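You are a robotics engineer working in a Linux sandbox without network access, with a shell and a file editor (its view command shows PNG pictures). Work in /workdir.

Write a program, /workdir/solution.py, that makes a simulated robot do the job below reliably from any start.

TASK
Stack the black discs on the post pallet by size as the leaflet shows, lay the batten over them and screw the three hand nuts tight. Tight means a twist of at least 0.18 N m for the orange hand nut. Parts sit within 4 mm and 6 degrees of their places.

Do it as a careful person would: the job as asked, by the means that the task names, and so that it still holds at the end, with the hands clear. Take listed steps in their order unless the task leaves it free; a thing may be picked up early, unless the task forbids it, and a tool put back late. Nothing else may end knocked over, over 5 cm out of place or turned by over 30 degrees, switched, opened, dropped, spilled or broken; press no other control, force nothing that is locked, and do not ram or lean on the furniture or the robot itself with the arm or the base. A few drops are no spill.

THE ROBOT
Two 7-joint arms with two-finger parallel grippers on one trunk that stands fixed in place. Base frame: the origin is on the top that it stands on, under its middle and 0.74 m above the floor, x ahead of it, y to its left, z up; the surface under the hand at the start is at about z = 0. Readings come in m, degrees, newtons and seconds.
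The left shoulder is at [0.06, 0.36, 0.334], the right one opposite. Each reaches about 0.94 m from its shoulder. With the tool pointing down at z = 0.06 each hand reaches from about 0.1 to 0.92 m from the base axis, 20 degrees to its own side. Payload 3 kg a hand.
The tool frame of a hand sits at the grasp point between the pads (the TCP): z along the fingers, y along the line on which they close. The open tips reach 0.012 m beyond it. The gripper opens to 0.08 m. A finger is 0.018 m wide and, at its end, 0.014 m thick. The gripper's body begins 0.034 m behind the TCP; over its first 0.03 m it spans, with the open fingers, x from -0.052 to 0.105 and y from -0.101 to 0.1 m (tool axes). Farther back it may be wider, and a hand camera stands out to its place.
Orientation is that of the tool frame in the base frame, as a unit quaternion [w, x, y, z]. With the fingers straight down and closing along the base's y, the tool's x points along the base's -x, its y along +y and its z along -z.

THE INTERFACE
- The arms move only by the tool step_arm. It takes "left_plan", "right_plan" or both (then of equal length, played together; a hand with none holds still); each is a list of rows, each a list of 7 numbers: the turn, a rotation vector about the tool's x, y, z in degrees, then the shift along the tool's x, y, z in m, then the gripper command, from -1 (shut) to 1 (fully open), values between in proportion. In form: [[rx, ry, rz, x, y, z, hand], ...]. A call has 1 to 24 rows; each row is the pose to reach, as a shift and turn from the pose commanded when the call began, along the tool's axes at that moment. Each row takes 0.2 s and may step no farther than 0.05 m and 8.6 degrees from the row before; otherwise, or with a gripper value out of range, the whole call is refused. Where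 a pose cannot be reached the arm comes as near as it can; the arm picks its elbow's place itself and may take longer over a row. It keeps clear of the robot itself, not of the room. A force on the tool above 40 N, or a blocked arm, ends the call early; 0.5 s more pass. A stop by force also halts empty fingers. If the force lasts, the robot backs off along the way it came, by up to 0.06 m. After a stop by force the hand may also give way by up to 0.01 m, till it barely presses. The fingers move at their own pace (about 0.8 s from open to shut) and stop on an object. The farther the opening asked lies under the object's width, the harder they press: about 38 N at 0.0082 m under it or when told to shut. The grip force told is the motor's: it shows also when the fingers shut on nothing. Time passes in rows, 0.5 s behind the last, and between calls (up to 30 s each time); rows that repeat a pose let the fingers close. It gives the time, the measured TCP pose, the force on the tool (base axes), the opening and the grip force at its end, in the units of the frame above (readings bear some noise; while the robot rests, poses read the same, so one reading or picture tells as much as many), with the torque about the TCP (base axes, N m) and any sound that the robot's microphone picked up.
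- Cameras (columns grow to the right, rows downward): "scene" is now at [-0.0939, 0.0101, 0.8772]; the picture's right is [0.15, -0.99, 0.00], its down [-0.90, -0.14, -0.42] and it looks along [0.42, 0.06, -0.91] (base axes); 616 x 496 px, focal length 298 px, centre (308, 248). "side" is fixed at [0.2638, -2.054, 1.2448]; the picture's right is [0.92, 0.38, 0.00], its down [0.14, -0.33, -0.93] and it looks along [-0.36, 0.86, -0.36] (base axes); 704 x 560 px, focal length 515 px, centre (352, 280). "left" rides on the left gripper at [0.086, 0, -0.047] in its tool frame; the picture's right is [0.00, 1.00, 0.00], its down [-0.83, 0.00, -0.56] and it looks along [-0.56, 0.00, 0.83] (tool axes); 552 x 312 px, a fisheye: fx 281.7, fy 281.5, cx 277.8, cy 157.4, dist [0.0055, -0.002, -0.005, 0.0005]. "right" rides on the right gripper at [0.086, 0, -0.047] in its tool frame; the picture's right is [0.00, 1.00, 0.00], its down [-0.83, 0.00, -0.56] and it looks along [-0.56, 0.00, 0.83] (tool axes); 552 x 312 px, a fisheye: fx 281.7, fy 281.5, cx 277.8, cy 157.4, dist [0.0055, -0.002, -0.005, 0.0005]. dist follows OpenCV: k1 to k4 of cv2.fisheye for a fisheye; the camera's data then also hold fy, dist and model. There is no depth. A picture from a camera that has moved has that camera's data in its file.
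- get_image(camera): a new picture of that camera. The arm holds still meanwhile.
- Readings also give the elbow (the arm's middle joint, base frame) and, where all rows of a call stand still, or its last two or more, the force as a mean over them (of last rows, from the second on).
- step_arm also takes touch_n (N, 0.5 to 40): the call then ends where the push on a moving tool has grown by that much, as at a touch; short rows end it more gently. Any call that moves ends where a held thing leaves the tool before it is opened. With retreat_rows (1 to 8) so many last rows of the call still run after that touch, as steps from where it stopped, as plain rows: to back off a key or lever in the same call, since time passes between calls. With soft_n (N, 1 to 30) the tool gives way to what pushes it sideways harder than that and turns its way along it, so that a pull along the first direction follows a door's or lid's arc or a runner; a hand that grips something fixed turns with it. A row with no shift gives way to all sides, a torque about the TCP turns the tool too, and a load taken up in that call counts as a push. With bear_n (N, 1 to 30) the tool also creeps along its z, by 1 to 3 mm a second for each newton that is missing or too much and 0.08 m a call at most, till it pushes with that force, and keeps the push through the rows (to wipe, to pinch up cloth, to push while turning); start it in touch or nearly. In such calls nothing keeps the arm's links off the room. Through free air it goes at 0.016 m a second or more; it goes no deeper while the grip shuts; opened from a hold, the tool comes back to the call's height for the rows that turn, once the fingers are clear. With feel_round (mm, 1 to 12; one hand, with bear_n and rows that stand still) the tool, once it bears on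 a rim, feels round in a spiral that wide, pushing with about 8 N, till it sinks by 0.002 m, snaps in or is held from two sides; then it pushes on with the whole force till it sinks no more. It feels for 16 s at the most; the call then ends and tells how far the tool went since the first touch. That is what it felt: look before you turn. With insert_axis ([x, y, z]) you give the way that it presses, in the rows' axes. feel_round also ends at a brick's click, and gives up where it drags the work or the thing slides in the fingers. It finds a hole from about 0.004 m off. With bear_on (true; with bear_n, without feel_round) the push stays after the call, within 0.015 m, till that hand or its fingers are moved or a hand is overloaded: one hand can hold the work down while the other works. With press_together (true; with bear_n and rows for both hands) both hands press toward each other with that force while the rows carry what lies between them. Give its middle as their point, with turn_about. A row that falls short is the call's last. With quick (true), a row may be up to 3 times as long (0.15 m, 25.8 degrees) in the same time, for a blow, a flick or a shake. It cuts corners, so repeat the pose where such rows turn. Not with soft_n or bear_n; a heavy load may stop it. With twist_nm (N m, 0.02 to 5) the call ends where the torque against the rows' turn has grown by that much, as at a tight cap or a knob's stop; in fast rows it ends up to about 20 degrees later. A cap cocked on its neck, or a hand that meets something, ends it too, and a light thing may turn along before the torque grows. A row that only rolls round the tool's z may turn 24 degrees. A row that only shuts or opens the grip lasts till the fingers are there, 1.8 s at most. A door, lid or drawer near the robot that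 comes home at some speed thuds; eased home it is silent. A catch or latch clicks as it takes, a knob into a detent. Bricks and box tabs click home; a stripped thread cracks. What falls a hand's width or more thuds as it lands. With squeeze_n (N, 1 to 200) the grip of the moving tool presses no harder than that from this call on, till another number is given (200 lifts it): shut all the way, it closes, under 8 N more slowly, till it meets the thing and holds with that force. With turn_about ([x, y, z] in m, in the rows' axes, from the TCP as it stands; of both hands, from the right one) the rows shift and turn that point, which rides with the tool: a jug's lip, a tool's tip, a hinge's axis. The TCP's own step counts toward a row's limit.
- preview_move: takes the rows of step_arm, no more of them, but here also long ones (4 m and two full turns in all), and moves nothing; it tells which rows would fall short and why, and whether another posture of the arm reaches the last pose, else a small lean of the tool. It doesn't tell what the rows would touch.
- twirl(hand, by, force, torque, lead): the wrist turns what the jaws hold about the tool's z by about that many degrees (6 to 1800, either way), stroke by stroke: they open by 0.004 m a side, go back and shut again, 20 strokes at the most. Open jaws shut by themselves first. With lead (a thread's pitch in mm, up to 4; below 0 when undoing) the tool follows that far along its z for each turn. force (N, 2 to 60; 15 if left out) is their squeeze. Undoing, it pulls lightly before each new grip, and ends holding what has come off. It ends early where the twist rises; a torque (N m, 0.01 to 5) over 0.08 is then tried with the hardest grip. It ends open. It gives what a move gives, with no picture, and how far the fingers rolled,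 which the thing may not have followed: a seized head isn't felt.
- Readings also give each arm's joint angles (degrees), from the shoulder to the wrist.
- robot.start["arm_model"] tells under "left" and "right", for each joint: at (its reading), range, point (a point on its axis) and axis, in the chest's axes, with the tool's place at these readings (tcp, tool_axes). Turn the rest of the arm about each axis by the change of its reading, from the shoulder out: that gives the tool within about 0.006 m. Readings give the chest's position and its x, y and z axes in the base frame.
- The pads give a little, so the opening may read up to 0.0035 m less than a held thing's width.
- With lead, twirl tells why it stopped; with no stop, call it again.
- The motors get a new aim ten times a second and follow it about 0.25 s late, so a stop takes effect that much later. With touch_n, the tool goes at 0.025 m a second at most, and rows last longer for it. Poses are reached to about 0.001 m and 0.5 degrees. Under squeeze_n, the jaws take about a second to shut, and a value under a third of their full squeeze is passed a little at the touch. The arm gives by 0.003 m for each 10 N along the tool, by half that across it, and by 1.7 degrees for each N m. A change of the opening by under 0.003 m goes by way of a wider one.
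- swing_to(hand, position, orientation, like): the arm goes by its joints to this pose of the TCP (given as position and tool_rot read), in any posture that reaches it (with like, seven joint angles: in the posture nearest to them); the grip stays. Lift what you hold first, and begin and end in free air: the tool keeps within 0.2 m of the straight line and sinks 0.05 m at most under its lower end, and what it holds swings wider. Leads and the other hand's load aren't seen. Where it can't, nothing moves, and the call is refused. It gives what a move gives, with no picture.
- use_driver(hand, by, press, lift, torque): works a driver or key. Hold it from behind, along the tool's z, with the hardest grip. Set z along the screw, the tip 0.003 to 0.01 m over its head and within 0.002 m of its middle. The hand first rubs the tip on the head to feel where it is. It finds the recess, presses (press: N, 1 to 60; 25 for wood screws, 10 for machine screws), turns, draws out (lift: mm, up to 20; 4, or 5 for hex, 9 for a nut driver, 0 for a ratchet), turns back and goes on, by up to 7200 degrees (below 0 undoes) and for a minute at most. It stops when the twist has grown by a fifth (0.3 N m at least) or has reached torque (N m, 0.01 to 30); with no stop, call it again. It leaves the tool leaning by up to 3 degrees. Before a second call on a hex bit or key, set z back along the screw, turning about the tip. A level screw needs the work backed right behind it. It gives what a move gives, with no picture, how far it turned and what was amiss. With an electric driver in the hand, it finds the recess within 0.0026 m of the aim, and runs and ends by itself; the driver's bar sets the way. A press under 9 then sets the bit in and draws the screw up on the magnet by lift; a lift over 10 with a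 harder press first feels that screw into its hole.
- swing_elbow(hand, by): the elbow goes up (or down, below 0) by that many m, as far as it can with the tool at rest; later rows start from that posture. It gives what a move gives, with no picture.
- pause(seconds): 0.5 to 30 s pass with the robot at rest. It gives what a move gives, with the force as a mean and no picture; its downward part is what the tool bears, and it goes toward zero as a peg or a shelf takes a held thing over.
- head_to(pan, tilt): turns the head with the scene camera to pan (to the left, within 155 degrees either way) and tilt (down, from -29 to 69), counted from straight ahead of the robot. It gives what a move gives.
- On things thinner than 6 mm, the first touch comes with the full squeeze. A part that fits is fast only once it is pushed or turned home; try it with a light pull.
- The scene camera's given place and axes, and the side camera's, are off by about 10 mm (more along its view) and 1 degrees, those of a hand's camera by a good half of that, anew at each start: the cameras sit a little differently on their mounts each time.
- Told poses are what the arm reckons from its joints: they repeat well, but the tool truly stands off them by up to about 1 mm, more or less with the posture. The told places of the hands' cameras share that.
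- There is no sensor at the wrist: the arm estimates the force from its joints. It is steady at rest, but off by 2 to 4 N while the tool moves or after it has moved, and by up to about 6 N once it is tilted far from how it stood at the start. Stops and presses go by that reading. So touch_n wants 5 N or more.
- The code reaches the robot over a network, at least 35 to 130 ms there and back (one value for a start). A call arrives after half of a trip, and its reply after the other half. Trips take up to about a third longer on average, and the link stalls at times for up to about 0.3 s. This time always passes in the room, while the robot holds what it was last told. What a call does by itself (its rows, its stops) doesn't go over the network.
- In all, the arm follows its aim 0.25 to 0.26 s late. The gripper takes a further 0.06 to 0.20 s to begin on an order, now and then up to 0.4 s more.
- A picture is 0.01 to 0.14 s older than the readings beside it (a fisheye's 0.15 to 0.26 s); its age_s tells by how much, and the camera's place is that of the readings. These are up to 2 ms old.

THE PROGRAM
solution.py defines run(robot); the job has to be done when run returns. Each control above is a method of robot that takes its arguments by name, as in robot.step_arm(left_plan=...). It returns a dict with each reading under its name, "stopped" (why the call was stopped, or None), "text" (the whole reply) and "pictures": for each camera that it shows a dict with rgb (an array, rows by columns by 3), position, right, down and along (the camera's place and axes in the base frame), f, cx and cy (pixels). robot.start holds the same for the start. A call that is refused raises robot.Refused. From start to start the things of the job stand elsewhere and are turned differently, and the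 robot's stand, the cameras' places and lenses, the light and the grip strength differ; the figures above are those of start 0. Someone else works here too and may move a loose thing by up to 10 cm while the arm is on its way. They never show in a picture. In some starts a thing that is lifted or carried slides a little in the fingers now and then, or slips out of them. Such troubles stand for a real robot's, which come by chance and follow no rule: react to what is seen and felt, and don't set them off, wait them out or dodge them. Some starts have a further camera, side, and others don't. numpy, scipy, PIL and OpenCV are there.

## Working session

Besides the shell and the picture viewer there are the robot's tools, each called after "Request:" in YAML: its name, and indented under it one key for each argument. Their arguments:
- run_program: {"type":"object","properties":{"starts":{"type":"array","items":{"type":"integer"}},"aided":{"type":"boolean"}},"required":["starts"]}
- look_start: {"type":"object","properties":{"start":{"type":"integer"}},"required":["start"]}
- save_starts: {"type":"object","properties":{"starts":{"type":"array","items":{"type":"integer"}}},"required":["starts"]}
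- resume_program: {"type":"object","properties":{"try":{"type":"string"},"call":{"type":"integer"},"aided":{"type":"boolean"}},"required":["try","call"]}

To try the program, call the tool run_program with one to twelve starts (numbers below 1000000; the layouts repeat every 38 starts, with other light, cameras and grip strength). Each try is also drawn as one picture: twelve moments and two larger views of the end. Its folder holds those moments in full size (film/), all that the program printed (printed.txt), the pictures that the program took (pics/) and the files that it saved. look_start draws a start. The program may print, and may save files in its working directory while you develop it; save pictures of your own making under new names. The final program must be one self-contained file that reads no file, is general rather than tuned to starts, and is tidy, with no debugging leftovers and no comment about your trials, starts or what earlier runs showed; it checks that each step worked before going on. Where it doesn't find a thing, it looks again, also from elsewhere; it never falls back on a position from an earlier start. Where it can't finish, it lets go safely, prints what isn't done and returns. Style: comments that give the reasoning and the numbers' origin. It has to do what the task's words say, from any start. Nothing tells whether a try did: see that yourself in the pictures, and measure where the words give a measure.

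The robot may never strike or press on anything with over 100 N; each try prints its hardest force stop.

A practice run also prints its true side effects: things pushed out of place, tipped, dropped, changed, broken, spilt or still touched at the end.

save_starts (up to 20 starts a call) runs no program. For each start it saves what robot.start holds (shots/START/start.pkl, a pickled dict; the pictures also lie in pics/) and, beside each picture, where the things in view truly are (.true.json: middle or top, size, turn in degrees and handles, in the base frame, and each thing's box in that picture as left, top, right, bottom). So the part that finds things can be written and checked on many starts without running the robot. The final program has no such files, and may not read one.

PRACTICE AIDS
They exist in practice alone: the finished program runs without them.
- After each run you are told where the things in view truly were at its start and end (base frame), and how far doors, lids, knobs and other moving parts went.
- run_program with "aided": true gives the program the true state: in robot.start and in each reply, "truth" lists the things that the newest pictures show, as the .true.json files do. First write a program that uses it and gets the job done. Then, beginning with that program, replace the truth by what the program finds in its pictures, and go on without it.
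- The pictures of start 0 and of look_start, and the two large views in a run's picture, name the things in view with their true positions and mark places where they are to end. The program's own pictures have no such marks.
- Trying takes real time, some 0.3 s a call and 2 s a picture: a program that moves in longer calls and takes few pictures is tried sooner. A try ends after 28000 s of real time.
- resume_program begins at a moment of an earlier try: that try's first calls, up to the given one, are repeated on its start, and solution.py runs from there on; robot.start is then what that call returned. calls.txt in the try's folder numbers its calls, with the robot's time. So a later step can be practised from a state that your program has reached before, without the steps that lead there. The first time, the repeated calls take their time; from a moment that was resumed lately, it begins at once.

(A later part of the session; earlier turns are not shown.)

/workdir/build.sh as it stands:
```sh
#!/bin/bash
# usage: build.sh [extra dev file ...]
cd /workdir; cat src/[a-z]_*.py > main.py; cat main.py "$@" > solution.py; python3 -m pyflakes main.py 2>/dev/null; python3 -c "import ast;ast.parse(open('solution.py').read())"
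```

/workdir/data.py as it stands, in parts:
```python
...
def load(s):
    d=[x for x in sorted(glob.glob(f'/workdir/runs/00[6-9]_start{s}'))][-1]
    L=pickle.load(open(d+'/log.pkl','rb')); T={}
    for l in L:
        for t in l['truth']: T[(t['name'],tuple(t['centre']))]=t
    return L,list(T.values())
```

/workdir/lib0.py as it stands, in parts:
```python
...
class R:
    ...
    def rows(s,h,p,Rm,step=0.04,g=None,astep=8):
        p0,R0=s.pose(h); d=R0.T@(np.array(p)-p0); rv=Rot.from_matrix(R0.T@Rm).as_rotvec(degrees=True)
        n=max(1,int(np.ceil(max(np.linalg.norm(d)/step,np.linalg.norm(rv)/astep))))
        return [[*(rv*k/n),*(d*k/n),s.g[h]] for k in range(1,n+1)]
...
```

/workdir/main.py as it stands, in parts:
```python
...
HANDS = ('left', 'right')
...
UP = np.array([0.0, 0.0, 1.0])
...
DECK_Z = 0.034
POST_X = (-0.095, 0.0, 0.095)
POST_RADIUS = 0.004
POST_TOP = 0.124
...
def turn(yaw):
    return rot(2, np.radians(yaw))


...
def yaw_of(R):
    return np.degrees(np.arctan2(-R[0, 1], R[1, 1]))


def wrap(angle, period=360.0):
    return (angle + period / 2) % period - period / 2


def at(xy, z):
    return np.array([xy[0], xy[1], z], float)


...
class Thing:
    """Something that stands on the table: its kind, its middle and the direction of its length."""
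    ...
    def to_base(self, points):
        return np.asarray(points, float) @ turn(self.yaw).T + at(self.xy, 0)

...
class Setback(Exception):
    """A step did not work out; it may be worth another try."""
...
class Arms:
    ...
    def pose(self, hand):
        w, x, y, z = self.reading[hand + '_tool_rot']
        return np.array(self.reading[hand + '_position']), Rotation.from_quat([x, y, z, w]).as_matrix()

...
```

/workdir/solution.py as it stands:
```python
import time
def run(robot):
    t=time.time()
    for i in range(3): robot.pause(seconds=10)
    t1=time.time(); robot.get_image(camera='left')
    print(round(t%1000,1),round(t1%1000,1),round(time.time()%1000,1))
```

View /workdir/v/m.png

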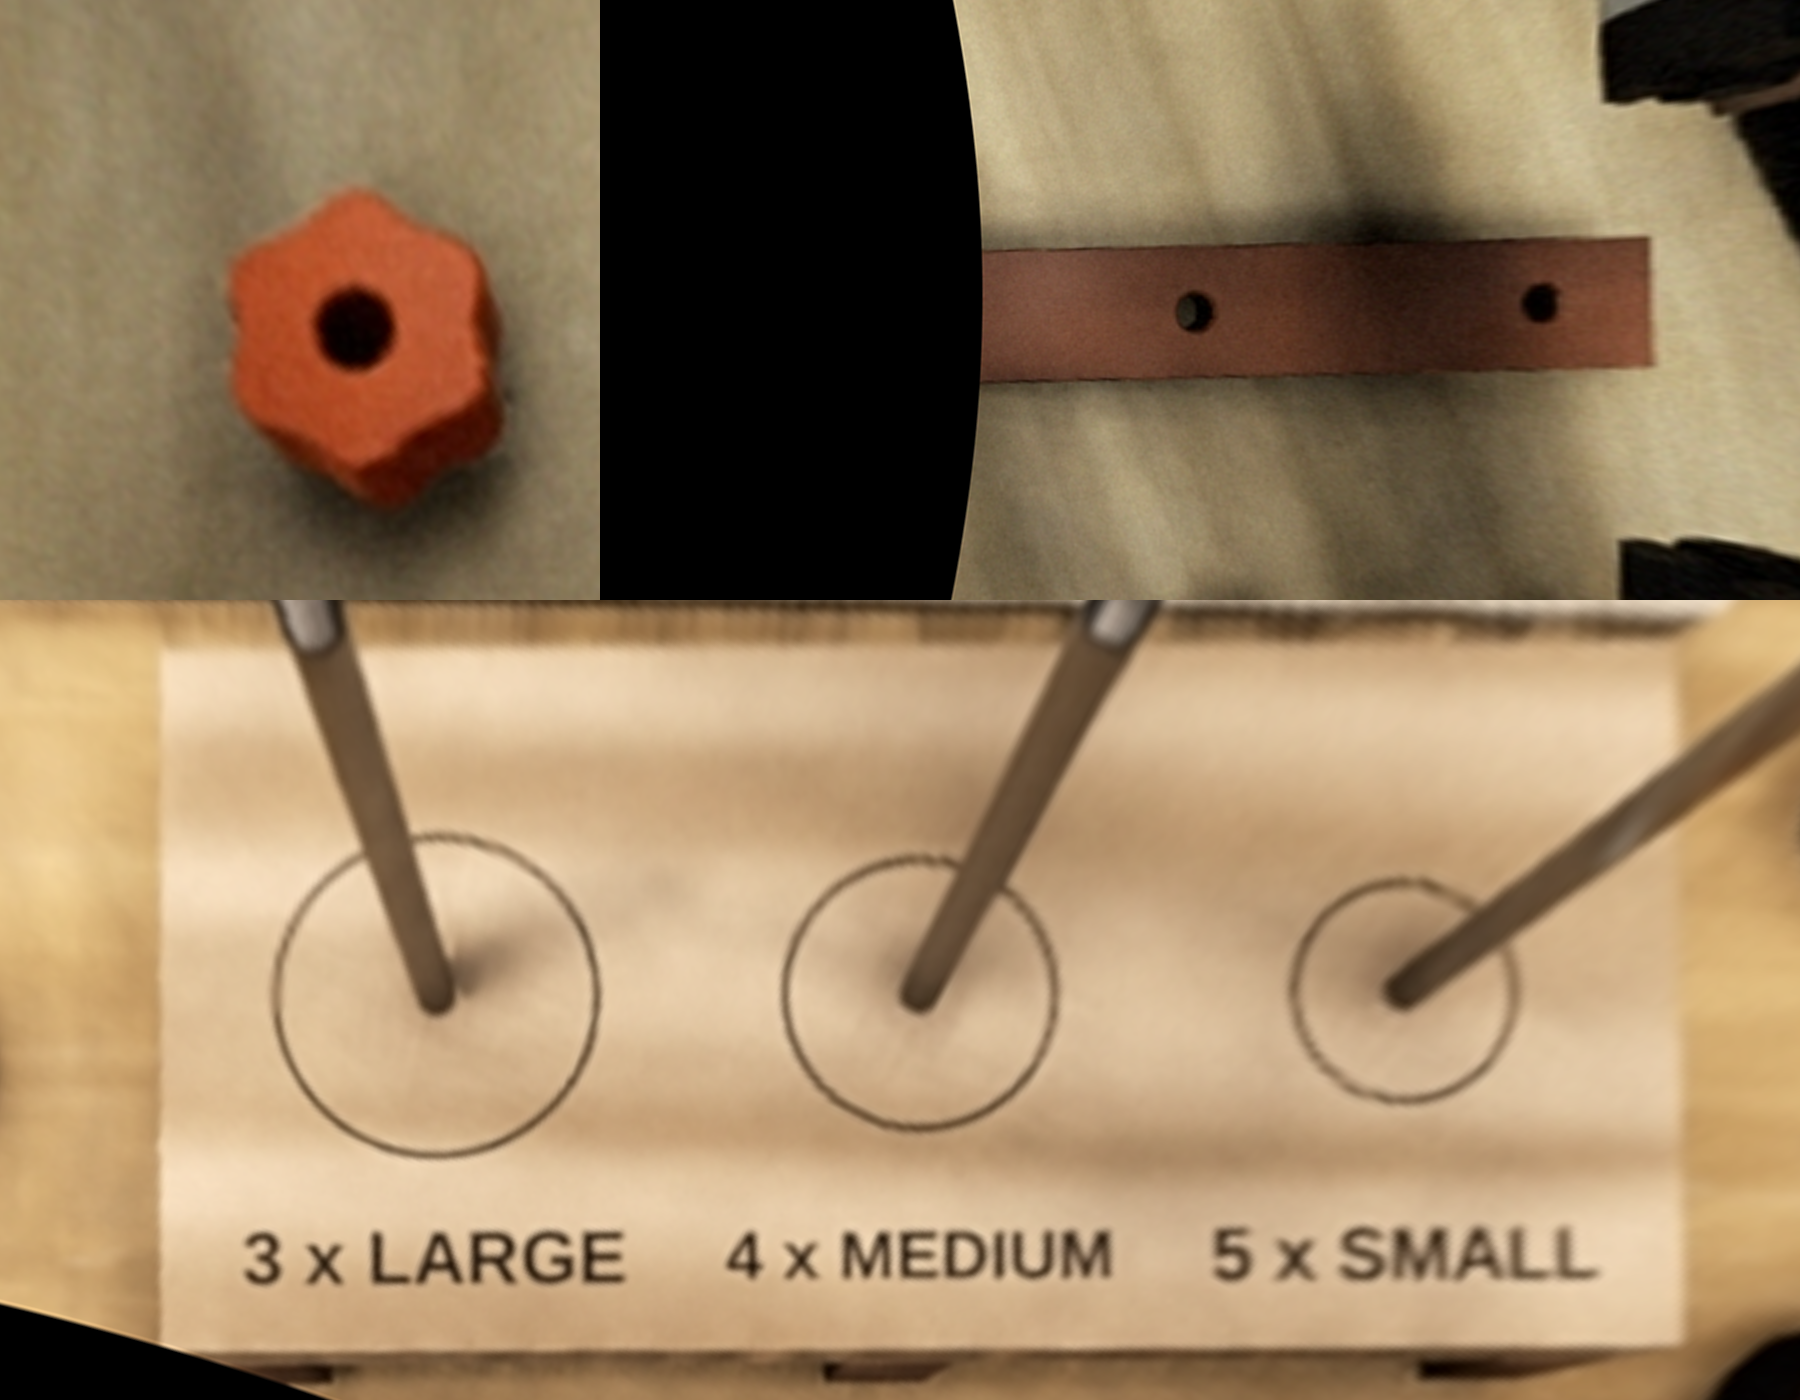

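```bash
cd /workdir && cat > src/d_shot.py <<'E'
# ---------------------------------------------------------------------------------------------
# Pictures, and fitting known outlines to them
# ---------------------------------------------------------------------------------------------

def told_mount(picture, P, R):
    """A hand camera's turn (rotation vector) and place in the tool's frame, as the robot tells them."""
    axes = np.array([picture['right'], picture['down'], picture['along']]).T
    return np.array([*Rotation.from_matrix(R.T @ axes).as_rotvec(), *(R.T @ (picture['position'] - P))])


def circle(radius, count=48):
    angle = np.linspace(0, 2 * np.pi, count, endpoint=False)
    return radius * np.stack([np.cos(angle), np.sin(angle), 0 * angle], 1)


def box(x, y, z):
    """Points all over a box; with a fisheye, its corners alone would not span its picture."""
    return np.stack(np.meshgrid(*[np.linspace(*ends, 7) for ends in (x, y, z)]), -1).reshape(-1, 3)


def grid(x, y, z, pitch):
    """Points on a level plane, with x along the columns and y along the rows."""
    X, Y = np.meshgrid(np.arange(x[0], x[1] + pitch / 2, pitch), np.arange(y[0], y[1] + pitch / 2, pitch))
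    return np.stack([X, Y, np.full_like(X, z)], -1)


def sample(image, pixels):
    pixels = np.asarray(pixels, np.float32)
    flat = pixels.reshape(len(pixels), -1, 2)
    return cv2.remap(image, flat, None, cv2.INTER_LINEAR, borderMode=cv2.BORDER_REPLICATE).reshape(pixels.shape[:-1])


class Shot:
    """A picture from a hand's camera, with the pose of that hand.

    The mount is shared by all shots of a hand, so that calibrating it corrects earlier shots too."""

    def __init__(self, picture, pose, opening, mount):
        self.pose, self.mount = pose, mount
        self.focal, self.centre = np.array([picture['f'], picture['fy']]), np.array([picture['cx'], picture['cy']])
        self.distortion = [*picture['dist'][::-1], 1.0]
        # Logarithms make contrasts the same in any light; the 10 keeps the grain down in the dark.
        red, green, blue = np.log(cv2.GaussianBlur(picture['rgb'].astype(np.float32), (0, 0), 0.7) + 10).transpose(2, 0, 1)
        self.light, self.redness, self.paleness = (red + green) / 2, red - green, blue - red
        self.fingers = [box((-0.012, 0.012), side * (opening / 2 + np.array(y)), z) @ pose[1].T + pose[0]
                        for side in (1, -1) for y, z in (((-0.002, 0.018), (-0.012, 0.013)), ((0.002, 0.030), (-0.04, -0.005)))]

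    def camera(self):
        P, R = self.pose
        return P + R @ self.mount[3:], R @ Rotation.from_rotvec(self.mount[:3]).as_matrix()

    def project(self, points):
        origin, axes = self.camera()
        local = (points - origin) @ axes
        aside = norm(local[..., :2], axis=-1) + 1e-12
        angle = np.arctan2(aside, local[..., 2])
        bent = angle * np.polyval(self.distortion, np.minimum(angle, 1.3) ** 2)      # 1.3 rad lies past the corners
        return self.centre + self.focal * local[..., :2] * (bent / aside)[..., None]

    def clear_of(self, bodies=(), margin=2):
        """Which pixels show neither the fingers nor these convex bodies (each given as points)."""
        mask = np.zeros(self.light.shape, np.float32)
        mask[3:-3, 3:-3] = 1
        for body in (*self.fingers, *bodies):
            hull = cv2.convexHull(self.project(body).round().astype(np.int32))
            cv2.fillConvexPoly(mask, hull, 0)
            cv2.polylines(mask, [hull], True, 0, 2 * margin)
        return mask


def find_edges(shot, image, points, onward, reach, line=False):
    """Looks across an outline that runs counterclockwise, up to reach pixels to either side, for where
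    the image rises outward most steeply, or for a thin dark line.

    Returns the pixels found, the outline's normals in the picture and how strong each find is."""
    pixels = shot.project(points)
    along = shot.project(points + 1e-5 * onward) - pixels
    along /= norm(along, axis=1, keepdims=True)
    normals = np.stack([-along[:, 1], along[:, 0]], 1)
    steps = np.arange(-reach - 2.5, reach + 2.6, 0.5)
    across = pixels[:, None] + steps[:, None] * normals[:, None]
    profile = sum(sample(image, across + shift * along[:, None]) for shift in (-1, 0, 1)) / 3
    if line:
        response = np.minimum(profile[:, :-8], profile[:, 8:]) - profile[:, 4:-4]
    else:
        response = profile[:, 6:-2] - profile[:, 2:-6]
    steps = steps[4:-4]
    best = 1 + (response * (1 - 0.3 * (steps / reach) ** 2))[:, 1:-1].argmax(1)       # near finds are likelier
    before, peak, after = (response[np.arange(len(best)), best + i] for i in (-1, 0, 1))
    between = ((after - before) / (2 * np.maximum(2 * peak - before - after, 1e-6))).clip(-1, 1)
    return pixels + (steps[best] + 0.5 * between)[:, None] * normals, normals, peak
E
cat > src/e_pallet.py <<'E'
# ---------------------------------------------------------------------------------------------
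# Finding the pallet by what is printed on its deck, and calibrating the cameras on it
# ---------------------------------------------------------------------------------------------

RING_RADIUS = (0.032, 0.027, 0.022)          # the rings printed round the posts
RINGS = np.concatenate([circle(radius) + (x, 0, DECK_Z) for radius, x in zip(RING_RADIUS, POST_X)])
RINGS_ONWARD = np.tile(np.cross(UP, circle(1.0)), (3, 1))


def upright(xy, radius, low, high):
    return np.concatenate([circle(radius, 16) + at(xy, z) for z in np.linspace(low, high, 4)])


def posts_of(pallet):
    return [pallet.to_base(upright((x, 0), POST_RADIUS + 0.001, DECK_Z, POST_TOP)) for x in POST_X]


def ink(shot, points, pitch):
    """A top view of the thin dark lines at these points: the print is at most 0.003 wide."""
    pixels = shot.project(points)
    size = 2 * int(round(0.0035 / pitch)) + 1
    dark = cv2.morphologyEx(sample(shot.light, pixels), cv2.MORPH_BLACKHAT, np.ones((size, size), np.uint8))
    return dark, pixels


def search_rings(shot, frame, span, yaws):
    """The best place for the three rings within span of a frame's origin: (score, pallet)."""
    pitch = 0.0015
    points = frame.to_base(grid((-span[0], span[0]), (-span[1], span[1]), DECK_Z, pitch))
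    dark, pixels = ink(shot, points, pitch)
    dark = np.minimum(dark, 0.08) * sample(shot.clear_of(), pixels)       # faint lines count as much as bold ones
    from_middle = norm(grid((-0.039, 0.039), (-0.039, 0.039), 0, pitch), axis=-1)
    scores = []
    for radius in RING_RADIUS:
        on, near = (np.exp(-0.5 * ((from_middle - radius) / width) ** 2) for width in (0.001, 0.003))
        scores.append(cv2.filter2D(dark, -1, (on / on.sum() - near / near.sum()).astype(np.float32)))
    best = (-1.0, None)
    for yaw in yaws:
        step = turn(yaw)[:2, 0] * POST_X[2] / pitch
        large, small = (cv2.warpAffine(score, np.array([[1, 0, s * step[0]], [0, 1, s * step[1]]]), dark.shape[::-1])
                        for score, s in ((scores[0], 1), (scores[2], -1)))
        total = large + scores[1] + small + 3 * np.minimum(np.minimum(large, small), scores[1])
        if total.max() > best[0]:
            middle = points.reshape(-1, 3)[total.argmax()]
            best = (total.max(), Thing('pallet', middle[:2], wrap(frame.yaw + yaw)))
    return best


def find_rings(shot, pallet, reach):
    """Where the rings show near their expected place: (points on the pallet, pixels, normals)."""
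    pixels, normals, strength = find_edges(shot, shot.light, pallet.to_base(RINGS),
                                           RINGS_ONWARD @ turn(pallet.yaw).T, reach, line=True)
    seen = (strength > 0.015) & (sample(shot.clear_of(posts_of(pallet)), pixels) > 0.99)
    return RINGS[seen], pixels[seen], normals[seen]


def ring_misses(shot, place, found):
    points, pixels, normals = found
    return ((shot.project(Thing('pallet', place[:2], place[2]).to_base(points)) - pixels) * normals).sum(1)


def calibrate(shots, pallets):
    """Corrects the mount of the shots' camera so that they all put the rings in one place.

    The shots are taken at several yaws and heights: only the true mount makes them agree.
    Returns the pallet and how many pixels the rings are typically missed by."""
    mount, told = shots[0].mount, shots[0].mount.copy()
    spread = np.array([0.01] * 3 + [0.006] * 3)         # the mount is off by about 0.6 degrees and 0.006
    place = np.array([*pallets[0].xy, pallets[0].yaw])
    for reach in (5, 3, 2):
        finds = [find_rings(shot, pallet, reach) for shot, pallet in zip(shots, pallets)]

        def misses(values):
            mount[:] = told + spread * values[:6]
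            return np.concatenate([ring_misses(shot, values[6:], found) for shot, found in zip(shots, finds)]
                                  + [0.5 * values[:6]])

        fit = least_squares(misses, [*((mount - told) / spread), *place], loss='soft_l1', f_scale=0.3, x_scale='jac')
        miss, place = np.median(abs(misses(fit.x))), fit.x[6:]
        pallets = [Thing('pallet', place[:2], place[2])] * len(shots)
    return pallets[0], miss
E
cat > t_cal.py <<'E'
import sys,time,pickle, data
exec(open('main.py').read())
np.set_printoptions(precision=2,suppress=True,linewidth=200)
def shots_of(s):
    L,T=data.load(s); M={}
    for l in L:
        M.setdefault(l['h'],told_mount(l['pic'],*l['pose'])); l['shot']=Shot(l['pic'],l['pose'],0.08,M[l['h']])
    return L,T,M
if __name__=='__main__':
  OUT={}
  for s in map(int,sys.argv[1:] or range(38)):
    L,T,M=shots_of(s); tp=[t for t in T if 'pallet' in t['name']][0]; t0=time.time()
    res=[search_rings(l['shot'],Thing('',np.array([0.4,0])),(0.35,0.5),range(0,360,2)) for l in L if l['name']=='survey' and l['h']=='left']
    print(s,'%.1fs'%(time.time()-t0),' '.join('%.3f%s'%(sc,'*' if norm(p.xy-tp['centre'][:2])<0.02 and abs(wrap(p.yaw-tp['yaw']))<6 else ' ') for sc,p in res),end=' | ')
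    pal=max(res,key=lambda r:r[0])[1]
    for h in HANDS:
        S=[l['shot'] for l in L if l['name']=='pallet' and l['h']==h]; m0=M[h].copy()
        if len(S)<2: print('few',end=''); continue
        r=[search_rings(x,pal,(0.16,0.07),np.arange(-6,6.1,1)) for x in S]
        p,miss=calibrate(S,[x[1] for x in r])
        print(len(S),'%.3f'%min(x[0] for x in r),'%.2f'%miss,(p.xy-tp['centre'][:2])*1000,'%.1f'%wrap(p.yaw-tp['yaw']),(M[h]-m0)[3:]*1000,end=' | ')
        OUT[s,h]=(M[h].copy(),p.xy,p.yaw)
    print()
  if not sys.argv[1:]: pickle.dump(OUT,open('cal.pkl','wb'))
E
./build.sh && time python3 t_cal.py
```

```text
0 3.9s 0.019  0.045* 0.045* 0.034  | 4 0.021 1.09 [-22.21 -13.12] 4.6 [  8.58 -72.02  51.78] | 4 0.020 0.59 [-8.19  0.48] -54.5 [-65.93 135.33 -12.53] | 
1 3.0s 0.021  0.072* 0.117* 0.130* | 4 0.108 0.36 [-1.34  0.12] -0.0 [ 3.96 -0.25 -1.82] | 4 0.083 0.42 [-0.21 -0.34] -0.1 [-2.42  1.58  3.11] | 
2 3.3s 0.025  0.069* 0.096* 0.091* | 4 0.081 0.40 [-0.79 -0.23] 0.5 [ 5.8  -3.28 -5.49] | 4 0.025 0.39 [-0.69 -0.15] 0.0 [-3.77 -3.38 10.11] | 
3 3.5s 0.027  0.107* 0.081* 0.059* | 4 0.026 0.43 [-0.73  0.07] -0.4 [-10.94  -1.7    8.38] | 4 0.072 0.39 [0.88 1.4 ] -0.7 [3.15 1.29 5.92] | 
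4 4.8s 0.029  0.072* 0.086* 0.099* | 4 0.025 0.86 [1.89 0.71] -5.2 [-155.12  -93.76  -47.55] | 4 0.130 0.38 [0.05 0.22] -0.1 [ 5.79 -1.58  1.14] | 
5 4.5s 0.018  0.035* 0.094* 0.117* | 4 0.119 0.39 [-0.32 -0.44] 0.4 [2.94 0.38 2.85] | 4 0.070 0.39 [-0.28 -0.5 ] -1.0 [ 1.09  3.86 -6.3 ] | 
6 4.8s 0.026  0.093* 0.084* 0.073* | 4 0.031 0.39 [0.21 0.22] 0.3 [-3.52  1.33  8.8 ] | 4 0.026 0.39 [0.54 0.08] -0.7 [-4.91  5.7   9.44] | 
7 4.6s 0.029  0.076* 0.115* 0.094* | 4 0.048 0.39 [ 0.45 -0.11] 1.3 [-1.83 -0.31  4.76] | 4 0.105 0.41 [0.37 0.01] 1.0 [-6.43 -1.3   4.29] | 
8 4.7s 0.026  0.068* 0.085* 0.102* | 4 0.021 0.36 [-0.46  0.63] 0.9 [  6.16   2.68 -10.36] | 4 0.022 0.36 [-0.63  0.54] 0.3 [ 2.17 -4.28 -9.31] | 
9 4.1s 0.022  0.089* 0.115* 0.101* | 4 0.130 0.37 [0.24 0.44] 0.3 [ 6.8   1.71 -1.58] | 4 0.101 0.41 [-0.57  0.28] -0.3 [-4.38 -5.24  4.09] | 
10 3.8s 0.015  0.031* 0.027  0.086* | 4 0.024 0.38 [-0.6  -0.24] 0.6 [ 9.07 -4.2  -8.89] | 4 0.134 0.38 [-1.22  0.07] -0.3 [-2.4  -0.16 -0.11] | 
11 4.1s 0.024  0.084* 0.126* 0.135* | 4 0.080 0.38 [-0.62 -0.19] 0.0 [0.33 0.99 1.5 ] | 4 0.023 0.38 [-0.63 -0.34] -0.2 [ 6.61 -1.52 -9.49] | 
12 3.9s 0.029  0.101* 0.105* 0.094* | 2 0.060 0.25 [ 0.23 -0.31] -0.5 [ 4.51  6.14 -4.06] | 3 0.108 0.39 [-0.42 -0.55] 0.4 [-1.25  2.44  2.98] | 
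13 4.3s 0.013  0.021  0.023  0.068* | 4 0.076 0.38 [0.08 0.81] 0.1 [-4.19  2.85  5.79] | 4 0.049 0.37 [0.14 0.72] 0.4 [ 0.07 -1.46 -6.48] | 
14 5.1s 0.024  0.072* 0.106* 0.121* | 4 0.124 0.40 [-0.05  0.54] -0.5 [3.69 1.51 0.84] | 4 0.081 0.37 [-0.12  0.55] -0.3 [ 1.95 -0.19 -4.32] | 
15 3.9s 0.035* 0.081* 0.109* 0.091* | 4 0.107 0.39 [ 0.27 -0.06] -0.5 [-4.45 -0.35 -3.31] | 4 0.093 0.37 [-0.23 -0.63] -1.1 [ 3.25  1.51 -4.98] | 
16 3.8s 0.034  0.085* 0.124* 0.108* | 4 0.098 0.37 [ 0.24 -0.53] 0.1 [ 0.48  6.21 -1.06] | 4 0.069 0.37 [-0.32 -0.29] 0.6 [-2.01 -2.88  4.88] | 
17 2.6s 0.030  0.130* 0.147* 0.141* | 4 0.102 0.38 [-0.01  0.86] 1.0 [ 3.47 -3.78  1.99] | 4 0.042 0.37 [-0.84  0.65] 0.4 [-1.91  4.24 -5.79] | 
18 2.9s 0.022  0.104* 0.118* 0.129* | 4 0.118 0.38 [ 0.45 -0.28] -0.0 [ 5.02 -5.24  2.36] | 4 0.152 0.41 [ 0.31 -0.47] -0.7 [-2.76  4.68  0.26] | 
19 2.5s 0.026  0.047* 0.044* 0.045* | 4 0.022 1.18 [-35.25 -18.75] -17.9 [-6.13 54.1   7.67] | 4 0.023 0.40 [0.17 0.26] -0.1 [ -5.42   7.49 -10.32] | 
20 2.9s 0.022  0.071* 0.120* 0.115* | 4 0.118 0.37 [ 0.08 -0.24] 0.1 [ 7.8  -2.1  -1.18] | 4 0.103 0.35 [-1.11 -0.21] -0.2 [ 5.66 -4.47 -3.24] | 
21 2.5s 0.022  0.033* 0.074* 0.067* | 4 0.041 0.37 [-0.2   0.02] -0.3 [ 4.13  4.56 -8.82] | 4 0.130 0.38 [-0.38 -0.48] -0.1 [-2.05  0.54  3.63] | 
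22 2.7s 0.028  0.132* 0.144* 0.129* | 4 0.137 0.40 [0.2  0.08] 0.0 [-1.73 -1.88  1.89] | 4 0.046 0.40 [-0.81  0.11] -0.6 [ -1.23 -11.66   4.73] | 
23 2.4s 0.025  0.096* 0.135* 0.132* | 4 0.109 0.37 [-0.18  0.62] 0.7 [ 1.44 -1.73  5.81] | 4 0.104 0.36 [0.18 0.45] -0.2 [-3.22  3.96 -3.84] | 
24 2.8s 0.037  0.083* 0.120* 0.136* | 4 0.085 0.39 [-0.05 -0.  ] 0.4 [-4.07  0.9   6.08] | 4 0.114 0.36 [-0.25 -0.15] 0.2 [-1.68 -3.43 -0.18] | 
25 2.7s 0.031  0.104* 0.124* 0.127* | 4 0.053 0.37 [-1.2   0.65] 1.1 [-2.01  7.71  6.02] | 4 0.113 0.38 [ 0.43 -1.44] -0.8 [0.2  8.52 3.41] | 
26 2.3s 0.018  0.057* 0.080* 0.111* | 4 0.063 0.38 [-0.34  0.55] -0.2 [-1.54  3.41 -4.51] | 4 0.045 0.37 [0.16 0.79] -0.0 [ 3.06  2.38 -5.38] | 
27 2.8s 0.027  0.073* 0.103* 0.083* | 4 0.023 0.38 [-0.14 -0.18] 0.3 [  2.48  -1.72 -10.83] | 4 0.122 0.39 [-0.52 -1.08] -0.4 [ 6.63 -3.91 -1.43] | 
28 3.0s 0.026  0.106* 0.145* 0.118* | 4 0.072 0.39 [-0.2  -0.35] 0.4 [6.8  1.07 5.25] | 4 0.080 0.41 [-0.55 -0.47] 0.0 [-1.36  7.05  2.48] | 
29 4.1s 0.023  0.135* 0.126* 0.126* | 4 0.079 0.38 [-0.49  0.44] 0.3 [-0.51 -0.72  4.11] | 4 0.023 0.98 [-37.67  16.08] -19.6 [-75.53 103.44  -1.68] | 
30 2.6s 0.023  0.043* 0.041* 0.050* | 4 0.024 1.16 [ 52.08 -30.82] -30.4 [-32.02  84.26   3.02] | 4 0.024 0.28 [ 6.   -1.61] -136.5 [-275.27  123.28   -3.9 ] | 
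31 2.4s 0.038* 0.061* 0.082* 0.077* | 4 0.025 0.42 [0.32 0.4 ] 0.6 [-3.46 -4.86  8.39] | 4 0.139 0.44 [0.54 0.23] 0.0 [-1.06 -0.91  0.23] | 
32 2.3s 0.019  0.056* 0.044* 0.065* | 4 0.023 0.80 [-29.49  -6.69] -21.3 [ 48.65 104.72  52.87] | 4 0.106 0.37 [-0.32 -1.04] -0.1 [-0.5  -0.55 -2.8 ] | 
33 2.6s 0.025  0.093* 0.109* 0.114* | 4 0.081 0.42 [-0.37  0.04] 0.2 [-3.04 -0.56  3.77] | 4 0.026 0.40 [-0.46  0.3 ] 0.0 [ 1.46 -4.27  7.48] | 
34 3.9s 0.043* 0.103* 0.123* 0.117* | 4 0.133 0.39 [0.07 0.34] 0.5 [ 1.96 -2.61 -2.34] | 4 0.098 0.38 [-0.27  0.15] -0.2 [-1.55  0.14 -3.3 ] | 
35 3.6s 0.016  0.041* 0.091* 0.120* | 4 0.082 0.41 [-0.42  1.28] 0.6 [-1.16  1.61  1.84] | 4 0.106 0.38 [-0.53 -0.04] -0.2 [ 3.51  5.21 -0.87] | 
36 2.4s 0.034* 0.116* 0.108* 0.068* | 4 0.025 0.35 [0.11 0.46] 0.4 [ 2.46 -6.68 -8.34] | 4 0.080 0.41 [0.47 0.54] -0.4 [-5.54  5.35 -3.95] | 
37 2.3s 0.029  0.091* 0.086* 0.076* | 4 0.053 0.40 [ 0.27 -0.35] -0.2 [ 4.4   4.36 -6.51] | 4 0.084 0.41 [-0.26  0.25] 0.2 [ 2.06  1.34 -3.64] | 
real	2m25.368s
user	2m29.458s
sys	0m16.199s
```

```bash
cd /workdir && cat > t9.py <<'E'
from t_cal import *
CAL=pickle.load(open('cal.pkl','rb'))
for s,h in [(1,'left'),(1,'right'),(5,'left'),(9,'left'),(14,'right'),(18,'left'),(23,'right'),(34,'left')]:
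    L,T,M=shots_of(s); m,xy,yaw=CAL[s,h]; M[h][:]=m; pal=Thing('pallet',xy,yaw)
    S=[l['shot'] for l in L if l['name']=='pallet' and l['h']==h]
    F=[find_rings(x,pal,2) for x in S]
    def f(v,per=False):
        M[h][:]=m+v[:6]*1e-3; out=[]
        for i,(x,(pts,px,n)) in enumerate(zip(S,F)):
            k=np.round(pts[:,0]/0.095).astype(int)+1; c=np.array([[POST_X[j],0,DECK_Z] for j in k]); d=pts-c; d/=norm(d,axis=1,keepdims=True)
            p=pts+d*v[9:12][k][:,None]*1e-3; p[:,:2]+=(k==1)[:,None]*v[12:14]*1e-3
            pl=np.array([*xy,yaw])+v[6:9]*[1e-3,1e-3,1]
            if per: pl[:2]+=v[14+2*i:16+2*i]*1e-3
            out.append(ring_misses(x,pl,(p,px,n)))
        return np.concatenate(out+[v[:6]*0.05,v[14:]*1.0])
    r=least_squares(f,np.zeros(14),loss='soft_l1',f_scale=0.3); r2=least_squares(lambda v:f(v,True),np.zeros(22),loss='soft_l1',f_scale=0.3)
    print(s,h,[len(x[0]) for x in F],np.median(abs(r.fun)).round(3),r.x[9:],np.median(abs(r2.fun)).round(3),r2.x[14:],r2.x[3:6]-r.x[3:6])
E
python3 t9.py
```

```text
1 left [125, 128, 111, 127] 0.096 [-0.52 -0.5  -0.62  0.03 -0.06] 0.075 [-0.03 -0.01  0.05 -0.12  0.06  0.23 -0.09 -0.06] [-0.03 -0.47 -0.09]
1 right [125, 129, 111, 127] 0.11 [-0.54 -0.54 -0.59  0.07 -0.06] 0.072 [ 0.19 -0.01 -0.26  0.04  0.14 -0.21 -0.09  0.16] [0.79 0.36 0.53]
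5 left [127, 128, 107, 126] 0.093 [-0.49 -0.52 -0.65  0.09 -0.02] 0.069 [-0.02  0.07 -0.11 -0.06  0.12 -0.11  0.01  0.09] [ 0.06 -0.38  0.11]
9 left [127, 128, 128, 113] 0.081 [-0.59 -0.5  -0.56 -0.01 -0.09] 0.071 [-0.01  0.04 -0.07 -0.06  0.1  -0.03 -0.01  0.05] [ 0.02 -0.3  -0.02]
14 right [127, 128, 122, 126] 0.071 [-0.53 -0.52 -0.58  0.07 -0.1 ] 0.069 [-0.04 -0.06  0.02  0.08 -0.04  0.01  0.05 -0.02] [-0.15  0.58 -0.11]
18 left [128, 127, 107, 126] 0.074 [-0.48 -0.51 -0.61  0.07 -0.07] 0.062 [-0.04  0.07 -0.05 -0.06  0.05 -0.11  0.04  0.1 ] [-0.09 -0.35 -0.01]
23 right [127, 128, 117, 126] 0.103 [-0.5  -0.54 -0.58  0.06 -0.04] 0.065 [-0.02 -0.07 -0.14  0.08  0.2   0.11 -0.02 -0.12] [0.09 0.3  0.08]
34 left [128, 128, 108, 128] 0.074 [-0.52 -0.53 -0.61  0.04 -0.06] 0.061 [ 0.13  0.03 -0.12  0.01 -0.03  0.06  0.02 -0.11] [ 0.38 -0.26  0.3 ]
```

```bash
cd /workdir && cat > src/e_pallet.py <<'E'
# ---------------------------------------------------------------------------------------------
# Finding the pallet by what is printed on its deck, and calibrating the cameras on it
# ---------------------------------------------------------------------------------------------

RING_RADIUS = (0.0315, 0.0265, 0.0215)       # the rings printed round the posts
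RINGS = np.concatenate([circle(radius) + (x, 0, DECK_Z) for radius, x in zip(RING_RADIUS, POST_X)])
RINGS_ONWARD = np.tile(np.cross(UP, circle(1.0)), (3, 1))
RINGS_FOUND = 0.05                           # the rings score about 0.15, other print about 0.03
PRINT_PITCH = 0.0005
PRINT_GRID = grid((-0.144, 0.144), (-0.064, 0.064), DECK_Z, PRINT_PITCH)


def upright(xy, radius, low, high):
    return np.concatenate([circle(radius, 24) + at(xy, z) for z in np.linspace(low, high, 4)])


def posts_of(pallet):
    return [pallet.to_base(upright((x, 0), POST_RADIUS + 0.001, DECK_Z, POST_TOP)) for x in POST_X]


def ink(shot, points, pitch, hidden=()):
    """A top view of the thin dark lines (under 0.007 wide) at a grid of points, and where it is valid."""
    pixels = shot.project(points)
    size = 2 * int(round(0.0035 / pitch)) + 1
    dark = cv2.morphologyEx(sample(shot.light, pixels), cv2.MORPH_BLACKHAT, np.ones((size, size), np.uint8))
    return dark, sample(shot.clear_of(hidden), pixels) > 0.99


def search_rings(shot, frame, span, heights):
    """The best place for the three rings within span of a frame's origin: (score, pallet, height).

    A camera that sits too low or high on its mount shows the deck at another height."""
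    pitch, yaws = 0.0015, np.arange(0, 360, 1.0)
    from_middle = norm(grid((-0.039, 0.039), (-0.039, 0.039), 0, pitch), axis=-1)
    to_end = turn(yaws)[:, :2, 0] * POST_X[2] / pitch
    best = (-1.0, None, None)
    for height in heights:
        points = frame.to_base(grid((-span[0], span[0]), (-span[1], span[1]), height, pitch))
        dark, valid = ink(shot, points, pitch)
        dark = np.minimum(dark, 0.08) * valid                  # faint lines count as much as bold ones
        maps = []
        for radius in RING_RADIUS:
            on, near = (np.exp(-0.5 * ((from_middle - radius) / width) ** 2) for width in (0.001, 0.003))
            maps.append(cv2.filter2D(dark, -1, (on / on.sum() - near / near.sum()).astype(np.float32)))
        rows, columns = np.unravel_index(np.argpartition(-maps[1], 300, axis=None)[:300], dark.shape)
        middles = np.stack([columns, rows], 1)[:, None]
        scores = np.array([sample(score, middles + side * to_end) for score, side in zip(maps, (-1, 0, 1))])
        total = scores.sum(0) + 3 * scores.min(0)
        i, j = np.unravel_index(total.argmax(), total.shape)
        if total[i, j] > best[0]:
            best = (total[i, j], Thing('pallet', points[rows[i], columns[i], :2], wrap(frame.yaw + yaws[j])), height)
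    return best


def find_rings(shot, pallet, reach, height=DECK_Z):
    """Where the rings show near their expected place: (points on the pallet, pixels, normals)."""
    pixels, normals, strength = find_edges(shot, shot.light, pallet.to_base(RINGS) + (height - DECK_Z) * UP,
                                           RINGS_ONWARD @ turn(pallet.yaw).T, reach, line=True)
    seen = (strength > 0.015) & (sample(shot.clear_of(posts_of(pallet)), pixels) > 0.99)
    return RINGS[seen], pixels[seen], normals[seen]


def calibrate(shots, pallet):
    """Corrects the mount of the shots' camera so that they all put the rings in one place.

    The shots are taken at several yaws and heights: only the true mount makes them agree.
    Returns the pallet's place and the shots that show it."""
    searches = [search_rings(shot, pallet, (0.17, 0.08), DECK_Z + np.arange(-0.018, 0.019, 0.003)) for shot in shots]
    good = [i for i, (score, found, _) in enumerate(searches) if score > RINGS_FOUND and abs(wrap(found.yaw - pallet.yaw)) < 8]
    if np.ptp([0] + [wrap(yaw_of(shots[i].pose[1]) - yaw_of(shots[good[0]].pose[1])) for i in good]) < 80:
        raise Setback('the pallet shows in too few pictures to calibrate a camera')
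    finds = [find_rings(shots[i], searches[i][1], 3, searches[i][2]) for i in good]
    shots = [shots[i] for i in good]
    mount, told = shots[0].mount, shots[0].mount.copy()
    spread = np.array([0.01] * 3 + [0.006] * 3)         # a mount is off by about 0.6 degrees and 0.006

    def misses(values):
        mount[:] = told + spread * values[:6]
        trial = Thing('pallet', values[6:8], values[8])
        return np.concatenate([((shot.project(trial.to_base(points)) - pixels) * normals).sum(1)
                               for shot, (points, pixels, normals) in zip(shots, finds)] + [0.3 * values[:6]])

    values = np.array([0.0] * 6 + [*pallet.xy, pallet.yaw])
    for _ in range(2):
        values = least_squares(misses, values, loss='soft_l1', f_scale=0.3, x_scale='jac').x
        miss, pallet = np.median(abs(misses(values))), Thing('pallet', values[6:8], values[8])
        finds = [find_rings(shot, pallet, 2) for shot in shots]
    if miss > 0.3:                                      # pixels; a sound fit misses by 0.1
        mount[:] = told
        raise Setback('the pictures of the pallet do not agree')
    return pallet, shots


def learn_print(shots, pallet):
    """The deck's rings and labels in the pallet's frame. The labels stay in sight beside full stacks."""
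    total, weights = 0, 1e-6
    for shot in shots:
        points = pallet.to_base(PRINT_GRID)
        dark, valid = ink(shot, points, PRINT_PITCH, posts_of(pallet))
        weight = valid * (0.2 / norm(points - shot.camera()[0], axis=-1)) ** 6       # near views are the sharpest
        total, weights = total + weight * dark, weights + weight
    return (total / weights).astype(np.float32)


def align_print(shot, pallet, pattern, hidden):
    """Moves the pallet, by up to some 0.004, till its print matches the shot: (likeness, pallet).

    hidden(pallet) gives the bodies that stand in front of the deck."""
    x, y = PRINT_GRID[..., 0], PRINT_GRID[..., 1]
    for blur in (5, 5, 3, 2, 1.5, 1.5):
        dark, valid = ink(shot, pallet.to_base(PRINT_GRID), PRINT_PITCH, hidden(pallet))
        if (pattern * valid).sum() < 0.1 * pattern.sum():
            return 0.0, pallet
        seen, known = (cv2.GaussianBlur(image * valid, (0, 0), blur) for image in (dark, pattern))
        by_y, by_x = np.gradient(known, PRINT_PITCH)
        # seen = gain * (known, shifted and turned a little) + offset
        terms = np.stack([-by_x, -by_y, by_x * y - by_y * x, known, np.ones_like(x)], -1)[valid]
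        dx, dy, angle, gain, _ = np.linalg.lstsq(terms, seen[valid], rcond=None)[0]
        if gain < 0.05:
            return 0.0, pallet
        pallet = Thing('pallet', pallet.to_base([dx / gain, dy / gain, 0])[:2], pallet.yaw + np.degrees(angle / gain))
    return np.corrcoef(seen[valid], known[valid])[0, 1], pallet


def search_print(shot, pallet, pattern, hidden):
    """The likeliest places of the print within 0.13 and 40 degrees of where the pallet was."""
    pitch, places = 4 * PRINT_PITCH, []
    small = cv2.GaussianBlur(pattern, (0, 0), 2)[::4, ::4]
    small = small - cv2.GaussianBlur(small, (0, 0), 4)
    for yaw in pallet.yaw + np.arange(-40, 41, 2.0):
        frame = Thing('pallet', pallet.xy, yaw)
        points = frame.to_base(grid((-0.274, 0.274), (-0.194, 0.194), DECK_Z, pitch))
        dark, valid = ink(shot, points, pitch, hidden)
        score = cv2.matchTemplate(np.minimum(dark, 0.3) * valid, small, cv2.TM_CCORR)
        _, peak, _, (column, row) = cv2.minMaxLoc(score)
        places.append((peak, Thing('pallet', points[row + len(small) // 2, column + small.shape[1] // 2, :2], yaw)))
    return [place for _, place in sorted(places, key=lambda entry: -entry[0])[:4]]
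E
cat > t_cal.py <<'E'
import sys,time,pickle, data
exec(open('main.py').read())
np.set_printoptions(precision=2,suppress=True,linewidth=200)
def shots_of(s):
    L,T=data.load(s); M={}
    for l in L:
        M.setdefault(l['h'],told_mount(l['pic'],*l['pose'])); l['shot']=Shot(l['pic'],l['pose'],0.08,M[l['h']])
    return L,T,M
if __name__=='__main__':
  OUT={}
  for s in map(int,sys.argv[1:] or range(38)):
    L,T,M=shots_of(s); tp=[t for t in T if 'pallet' in t['name']][0]; t0=time.time()
    res=[search_rings(l['shot'],Thing('',np.array([0.4,0])),(0.35,0.6),DECK_Z+np.array([-.008,0,.008])) for l in L if l['name']=='survey' and l['h']=='left']
    print(s,'%.1fs'%(time.time()-t0),' '.join('%.3f%s'%(sc,'*' if norm(p.xy-tp['centre'][:2])<0.025 and abs(wrap(p.yaw-tp['yaw']))<6 else ' ') for sc,p,_ in res),end=' | ')
    pal=max(res,key=lambda r:r[0])[1]
    for h in HANDS:
        S=[l['shot'] for l in L if l['h']==h]; m0=M[h].copy()
        try: p,G=calibrate(S,pal)
        except Setback as e: print(e,end=''); continue
        print(len(G),(p.xy-tp['centre'][:2])*1000,'%.1f'%wrap(p.yaw-tp['yaw']),(M[h]-m0)[3:]*1000,end=' | ')
        OUT[s,h]=(M[h].copy(),p.xy,p.yaw,learn_print(G,p))
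    print('%.1fs'%(time.time()-t0))
  if not sys.argv[1:]: pickle.dump(OUT,open('cal.pkl','wb'))
E
./build.sh && time python3 t_cal.py
```

```text
0 1.5s 0.020  0.058* 0.083* 0.073* | 7 [-0.12  0.37] -0.3 [-9.56  0.17 13.01] | 7 [-0.28 -0.06] -0.0 [ 5.22  4.35 -9.47] | 5.3s
1 1.4s 0.020  0.105* 0.139* 0.147* | 7 [-1.32 -0.09] -0.1 [ 2.96 -0.51 -0.91] | 7 [-0.33 -0.27] -0.2 [-3.08  1.82  4.2 ] | 5.3s
2 1.2s 0.023  0.076* 0.120* 0.114* | 7 [-0.78 -0.36] -0.1 [ 4.84 -3.   -4.35] | 5 [-0.73 -0.17] 0.0 [-4.86 -2.79 10.58] | 4.7s
3 1.4s 0.026  0.134* 0.135* 0.118* | 7 [-0.87 -0.12] 0.0 [-11.39  -2.69   9.53] | 6 [0.88 1.17] 0.0 [ 2.47 -1.05  6.74] | 5.5s
4 1.4s 0.028  0.125* 0.152* 0.147* | 7 [-0.14  0.04] -0.2 [ 5.48  1.5  -8.64] | 7 [0.07 0.18] -0.2 [ 4.8  -1.75  1.79] | 5.5s
5 1.4s 0.021  0.035* 0.099* 0.118* | 6 [-0.34 -0.39] -0.3 [2.09 2.29 3.66] | 6 [-0.28 -0.62] -0.2 [-0.    2.45 -5.76] | 5.3s
6 1.4s 0.027  0.124* 0.157* 0.146* | 7 [0.19 0.16] 0.2 [-4.61  1.9   9.46] | 7 [ 0.57 -0.04] 0.2 [-6.14  3.89  9.86] | 5.4s
7 1.4s 0.024  0.081* 0.131* 0.117* | 7 [ 0.39 -0.06] 0.3 [-2.33  1.35  5.89] | 5 [0.32 0.12] 0.2 [-7.33  0.22  4.98] | 5.2s
8 1.3s 0.027  0.119* 0.155* 0.145* | 7 [-0.55  0.63] 0.3 [ 5.69  3.35 -9.08] | 7 [-0.65  0.5 ] 0.4 [ 1.27 -4.11 -8.51] | 5.2s
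9 1.4s 0.024  0.117* 0.147* 0.136* | 7 [0.32 0.48] -0.3 [ 5.47  3.8  -1.06] | 7 [-0.55  0.49] -0.3 [-5.51 -4.31  4.81] | 5.5s
10 1.4s 0.027  0.040* 0.033* 0.140* | 5 [-0.62 -0.33] 0.3 [ 7.99 -4.02 -8.18] | 7 [-1.09 -0.1 ] 0.3 [-3.91 -1.71  0.26] | 5.4s
11 1.4s 0.020  0.082* 0.144* 0.144* | 7 [-0.58 -0.21] -0.4 [-0.88  1.89  2.01] | 6 [-0.65 -0.31] -0.5 [ 5.92 -1.24 -8.48] | 5.5s
12 1.3s 0.030* 0.113* 0.119* 0.115* | 5 [ 0.21 -0.35] 0.0 [ 0.86 -0.9  -5.38] | 4 [-0.29 -0.39] -0.1 [-2.53  3.24  3.53] | 4.4s
13 1.4s 0.023  0.027  0.024  0.098* | 5 [0.1  0.69] -0.2 [-5.22  3.21  6.56] | 7 [0.18 0.64] 0.1 [-0.81 -1.39 -5.86] | 5.2s
14 1.3s 0.024  0.085* 0.141* 0.154* | 7 [-0.17  0.44] -0.4 [2.65 0.69 1.33] | 7 [-0.11  0.55] -0.5 [ 1.03 -0.3  -3.5 ] | 4.4s
15 1.2s 0.036* 0.109* 0.135* 0.101* | 7 [ 0.15 -0.19] -0.6 [-5.19 -0.87 -2.03] | 5 [-0.21 -0.7 ] -0.5 [ 2.19  0.31 -4.46] | 4.8s
16 1.3s 0.042  0.137* 0.163* 0.147* | 7 [ 0.18 -0.59] 0.0 [-0.15  5.9  -0.11] | 7 [-0.25 -0.23] 0.1 [-3.27 -2.63  5.27] | 5.4s
17 1.4s 0.026  0.134* 0.153* 0.140* | 7 [-0.05  0.87] 0.5 [ 3.29 -2.07  3.28] | 5 [-0.86  0.66] 0.4 [-2.96  4.52 -5.1 ] | 5.5s
18 1.4s 0.026  0.114* 0.139* 0.146* | 7 [ 0.36 -0.46] -0.2 [ 4.38 -4.43  3.4 ] | 7 [ 0.23 -0.57] -0.4 [-3.45  4.01  1.2 ] | 5.6s
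19 1.4s 0.027  0.081* 0.098* 0.094* | 7 [0.56 0.39] -0.0 [-8.93 -3.71 14.09] | 7 [0.27 0.22] -0.1 [ -7.01   7.46 -10.01] | 5.5s
20 1.4s 0.027  0.093* 0.146* 0.139* | 7 [ 0.   -0.29] -0.5 [ 7.2  -1.01 -0.23] | 7 [-1.03 -0.27] -0.2 [ 4.32 -4.66 -2.85] | 5.6s
21 1.4s 0.023  0.048* 0.112* 0.092* | 7 [-0.09 -0.01] -0.6 [ 3.25  5.98 -7.93] | 7 [-0.42 -0.36] -0.3 [-3.08  1.13  4.4 ] | 5.5s
22 1.3s 0.028  0.134* 0.150* 0.149* | 7 [0.08 0.03] -0.5 [-1.93 -0.27  3.06] | 6 [-0.8   0.13] -0.5 [ -1.87 -12.27   5.82] | 5.2s
23 1.4s 0.023  0.095* 0.144* 0.153* | 7 [-0.12  0.5 ] 0.3 [ 0.62 -0.46  6.7 ] | 7 [0.21 0.4 ] 0.1 [-4.1   2.93 -3.06] | 5.6s
24 1.5s 0.032  0.149* 0.161* 0.160* | 7 [-0.19  0.03] -0.0 [-4.18  1.6   7.55] | 7 [-0.28 -0.1 ] 0.1 [-3.04 -2.55  0.28] | 5.7s
25 1.3s 0.030  0.136* 0.161* 0.158* | 7 [-1.25  0.71] -0.1 [-2.88  9.19  7.28] | 5 [ 0.4  -1.52] -0.4 [-0.64  7.57  4.07] | 5.3s
26 1.4s 0.023  0.066* 0.095* 0.139* | 7 [-0.36  0.4 ] -0.4 [-2.51  3.24 -3.74] | 7 [0.07 0.77] -0.3 [ 2.42  2.75 -4.42] | 5.3s
27 1.5s 0.024  0.108* 0.154* 0.131* | 7 [-0.21 -0.28] -0.0 [ 1.74 -1.41 -9.7 ] | 6 [-0.53 -1.06] -0.1 [ 5.46 -3.98 -0.81] | 6.0s
28 1.7s 0.024  0.117* 0.153* 0.137* | 7 [-0.25 -0.46] -0.1 [6.11 2.21 6.32] | 5 [-0.59 -0.52] 0.1 [-2.09  6.61  3.38] | 5.7s
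29 1.5s 0.024  0.142* 0.146* 0.162* | 7 [-0.55  0.29] 0.3 [-1.34 -1.52  5.04] | 7 [ 0.12 -0.6 ] -0.1 [  3.85   6.3  -12.67] | 6.0s
30 1.5s 0.028  0.073* 0.102* 0.125* | 7 [-0.47  0.11] -0.4 [  9.48   0.73 -11.2 ] | 7 [ 0.05 -0.06] -0.4 [-2.4  -7.86 -8.17] | 5.9s
31 1.4s 0.045* 0.128* 0.147* 0.113* | 7 [0.22 0.33] 0.1 [-4.09 -4.18  9.4 ] | 5 [0.56 0.28] 0.0 [-2.19 -1.11  0.73] | 5.7s
32 1.5s 0.023  0.066* 0.051* 0.135* | 7 [-0.23 -0.44] 0.4 [-0.39  2.28 17.14] | 7 [-0.3  -1.11] 0.2 [-1.36 -1.23 -1.82] | 5.5s
33 1.4s 0.027  0.102* 0.147* 0.149* | 7 [-0.51  0.03] -0.4 [-3.44  0.86  5.09] | 7 [-0.58  0.33] -0.5 [ 0.88 -3.17  8.22] | 5.6s
34 1.3s 0.045* 0.130* 0.140* 0.130* | 7 [-0.03  0.35] -0.0 [ 1.15 -1.62 -1.73] | 5 [-0.29  0.09] 0.0 [-2.47 -0.38 -2.59] | 4.6s
35 1.1s 0.019  0.045* 0.129* 0.130* | 6 [-0.56  1.14] -0.1 [-1.61  2.09  3.15] | 7 [-0.53 -0.05] -0.2 [2.61 4.9  0.07] | 4.1s
36 1.1s 0.051* 0.140* 0.143* 0.136* | 7 [0.17 0.44] -0.1 [ 1.47 -4.94 -7.33] | 5 [0.48 0.51] -0.1 [-6.65  5.02 -3.36] | 4.5s
37 1.3s 0.035* 0.139* 0.131* 0.116* | 7 [ 0.07 -0.59] 0.2 [ 4.03  3.27 -5.19] | 5 [-0.27  0.29] 0.1 [ 1.15  1.12 -2.94] | 5.5s
real	3m25.182s
user	3m33.271s
sys	0m9.457s
```

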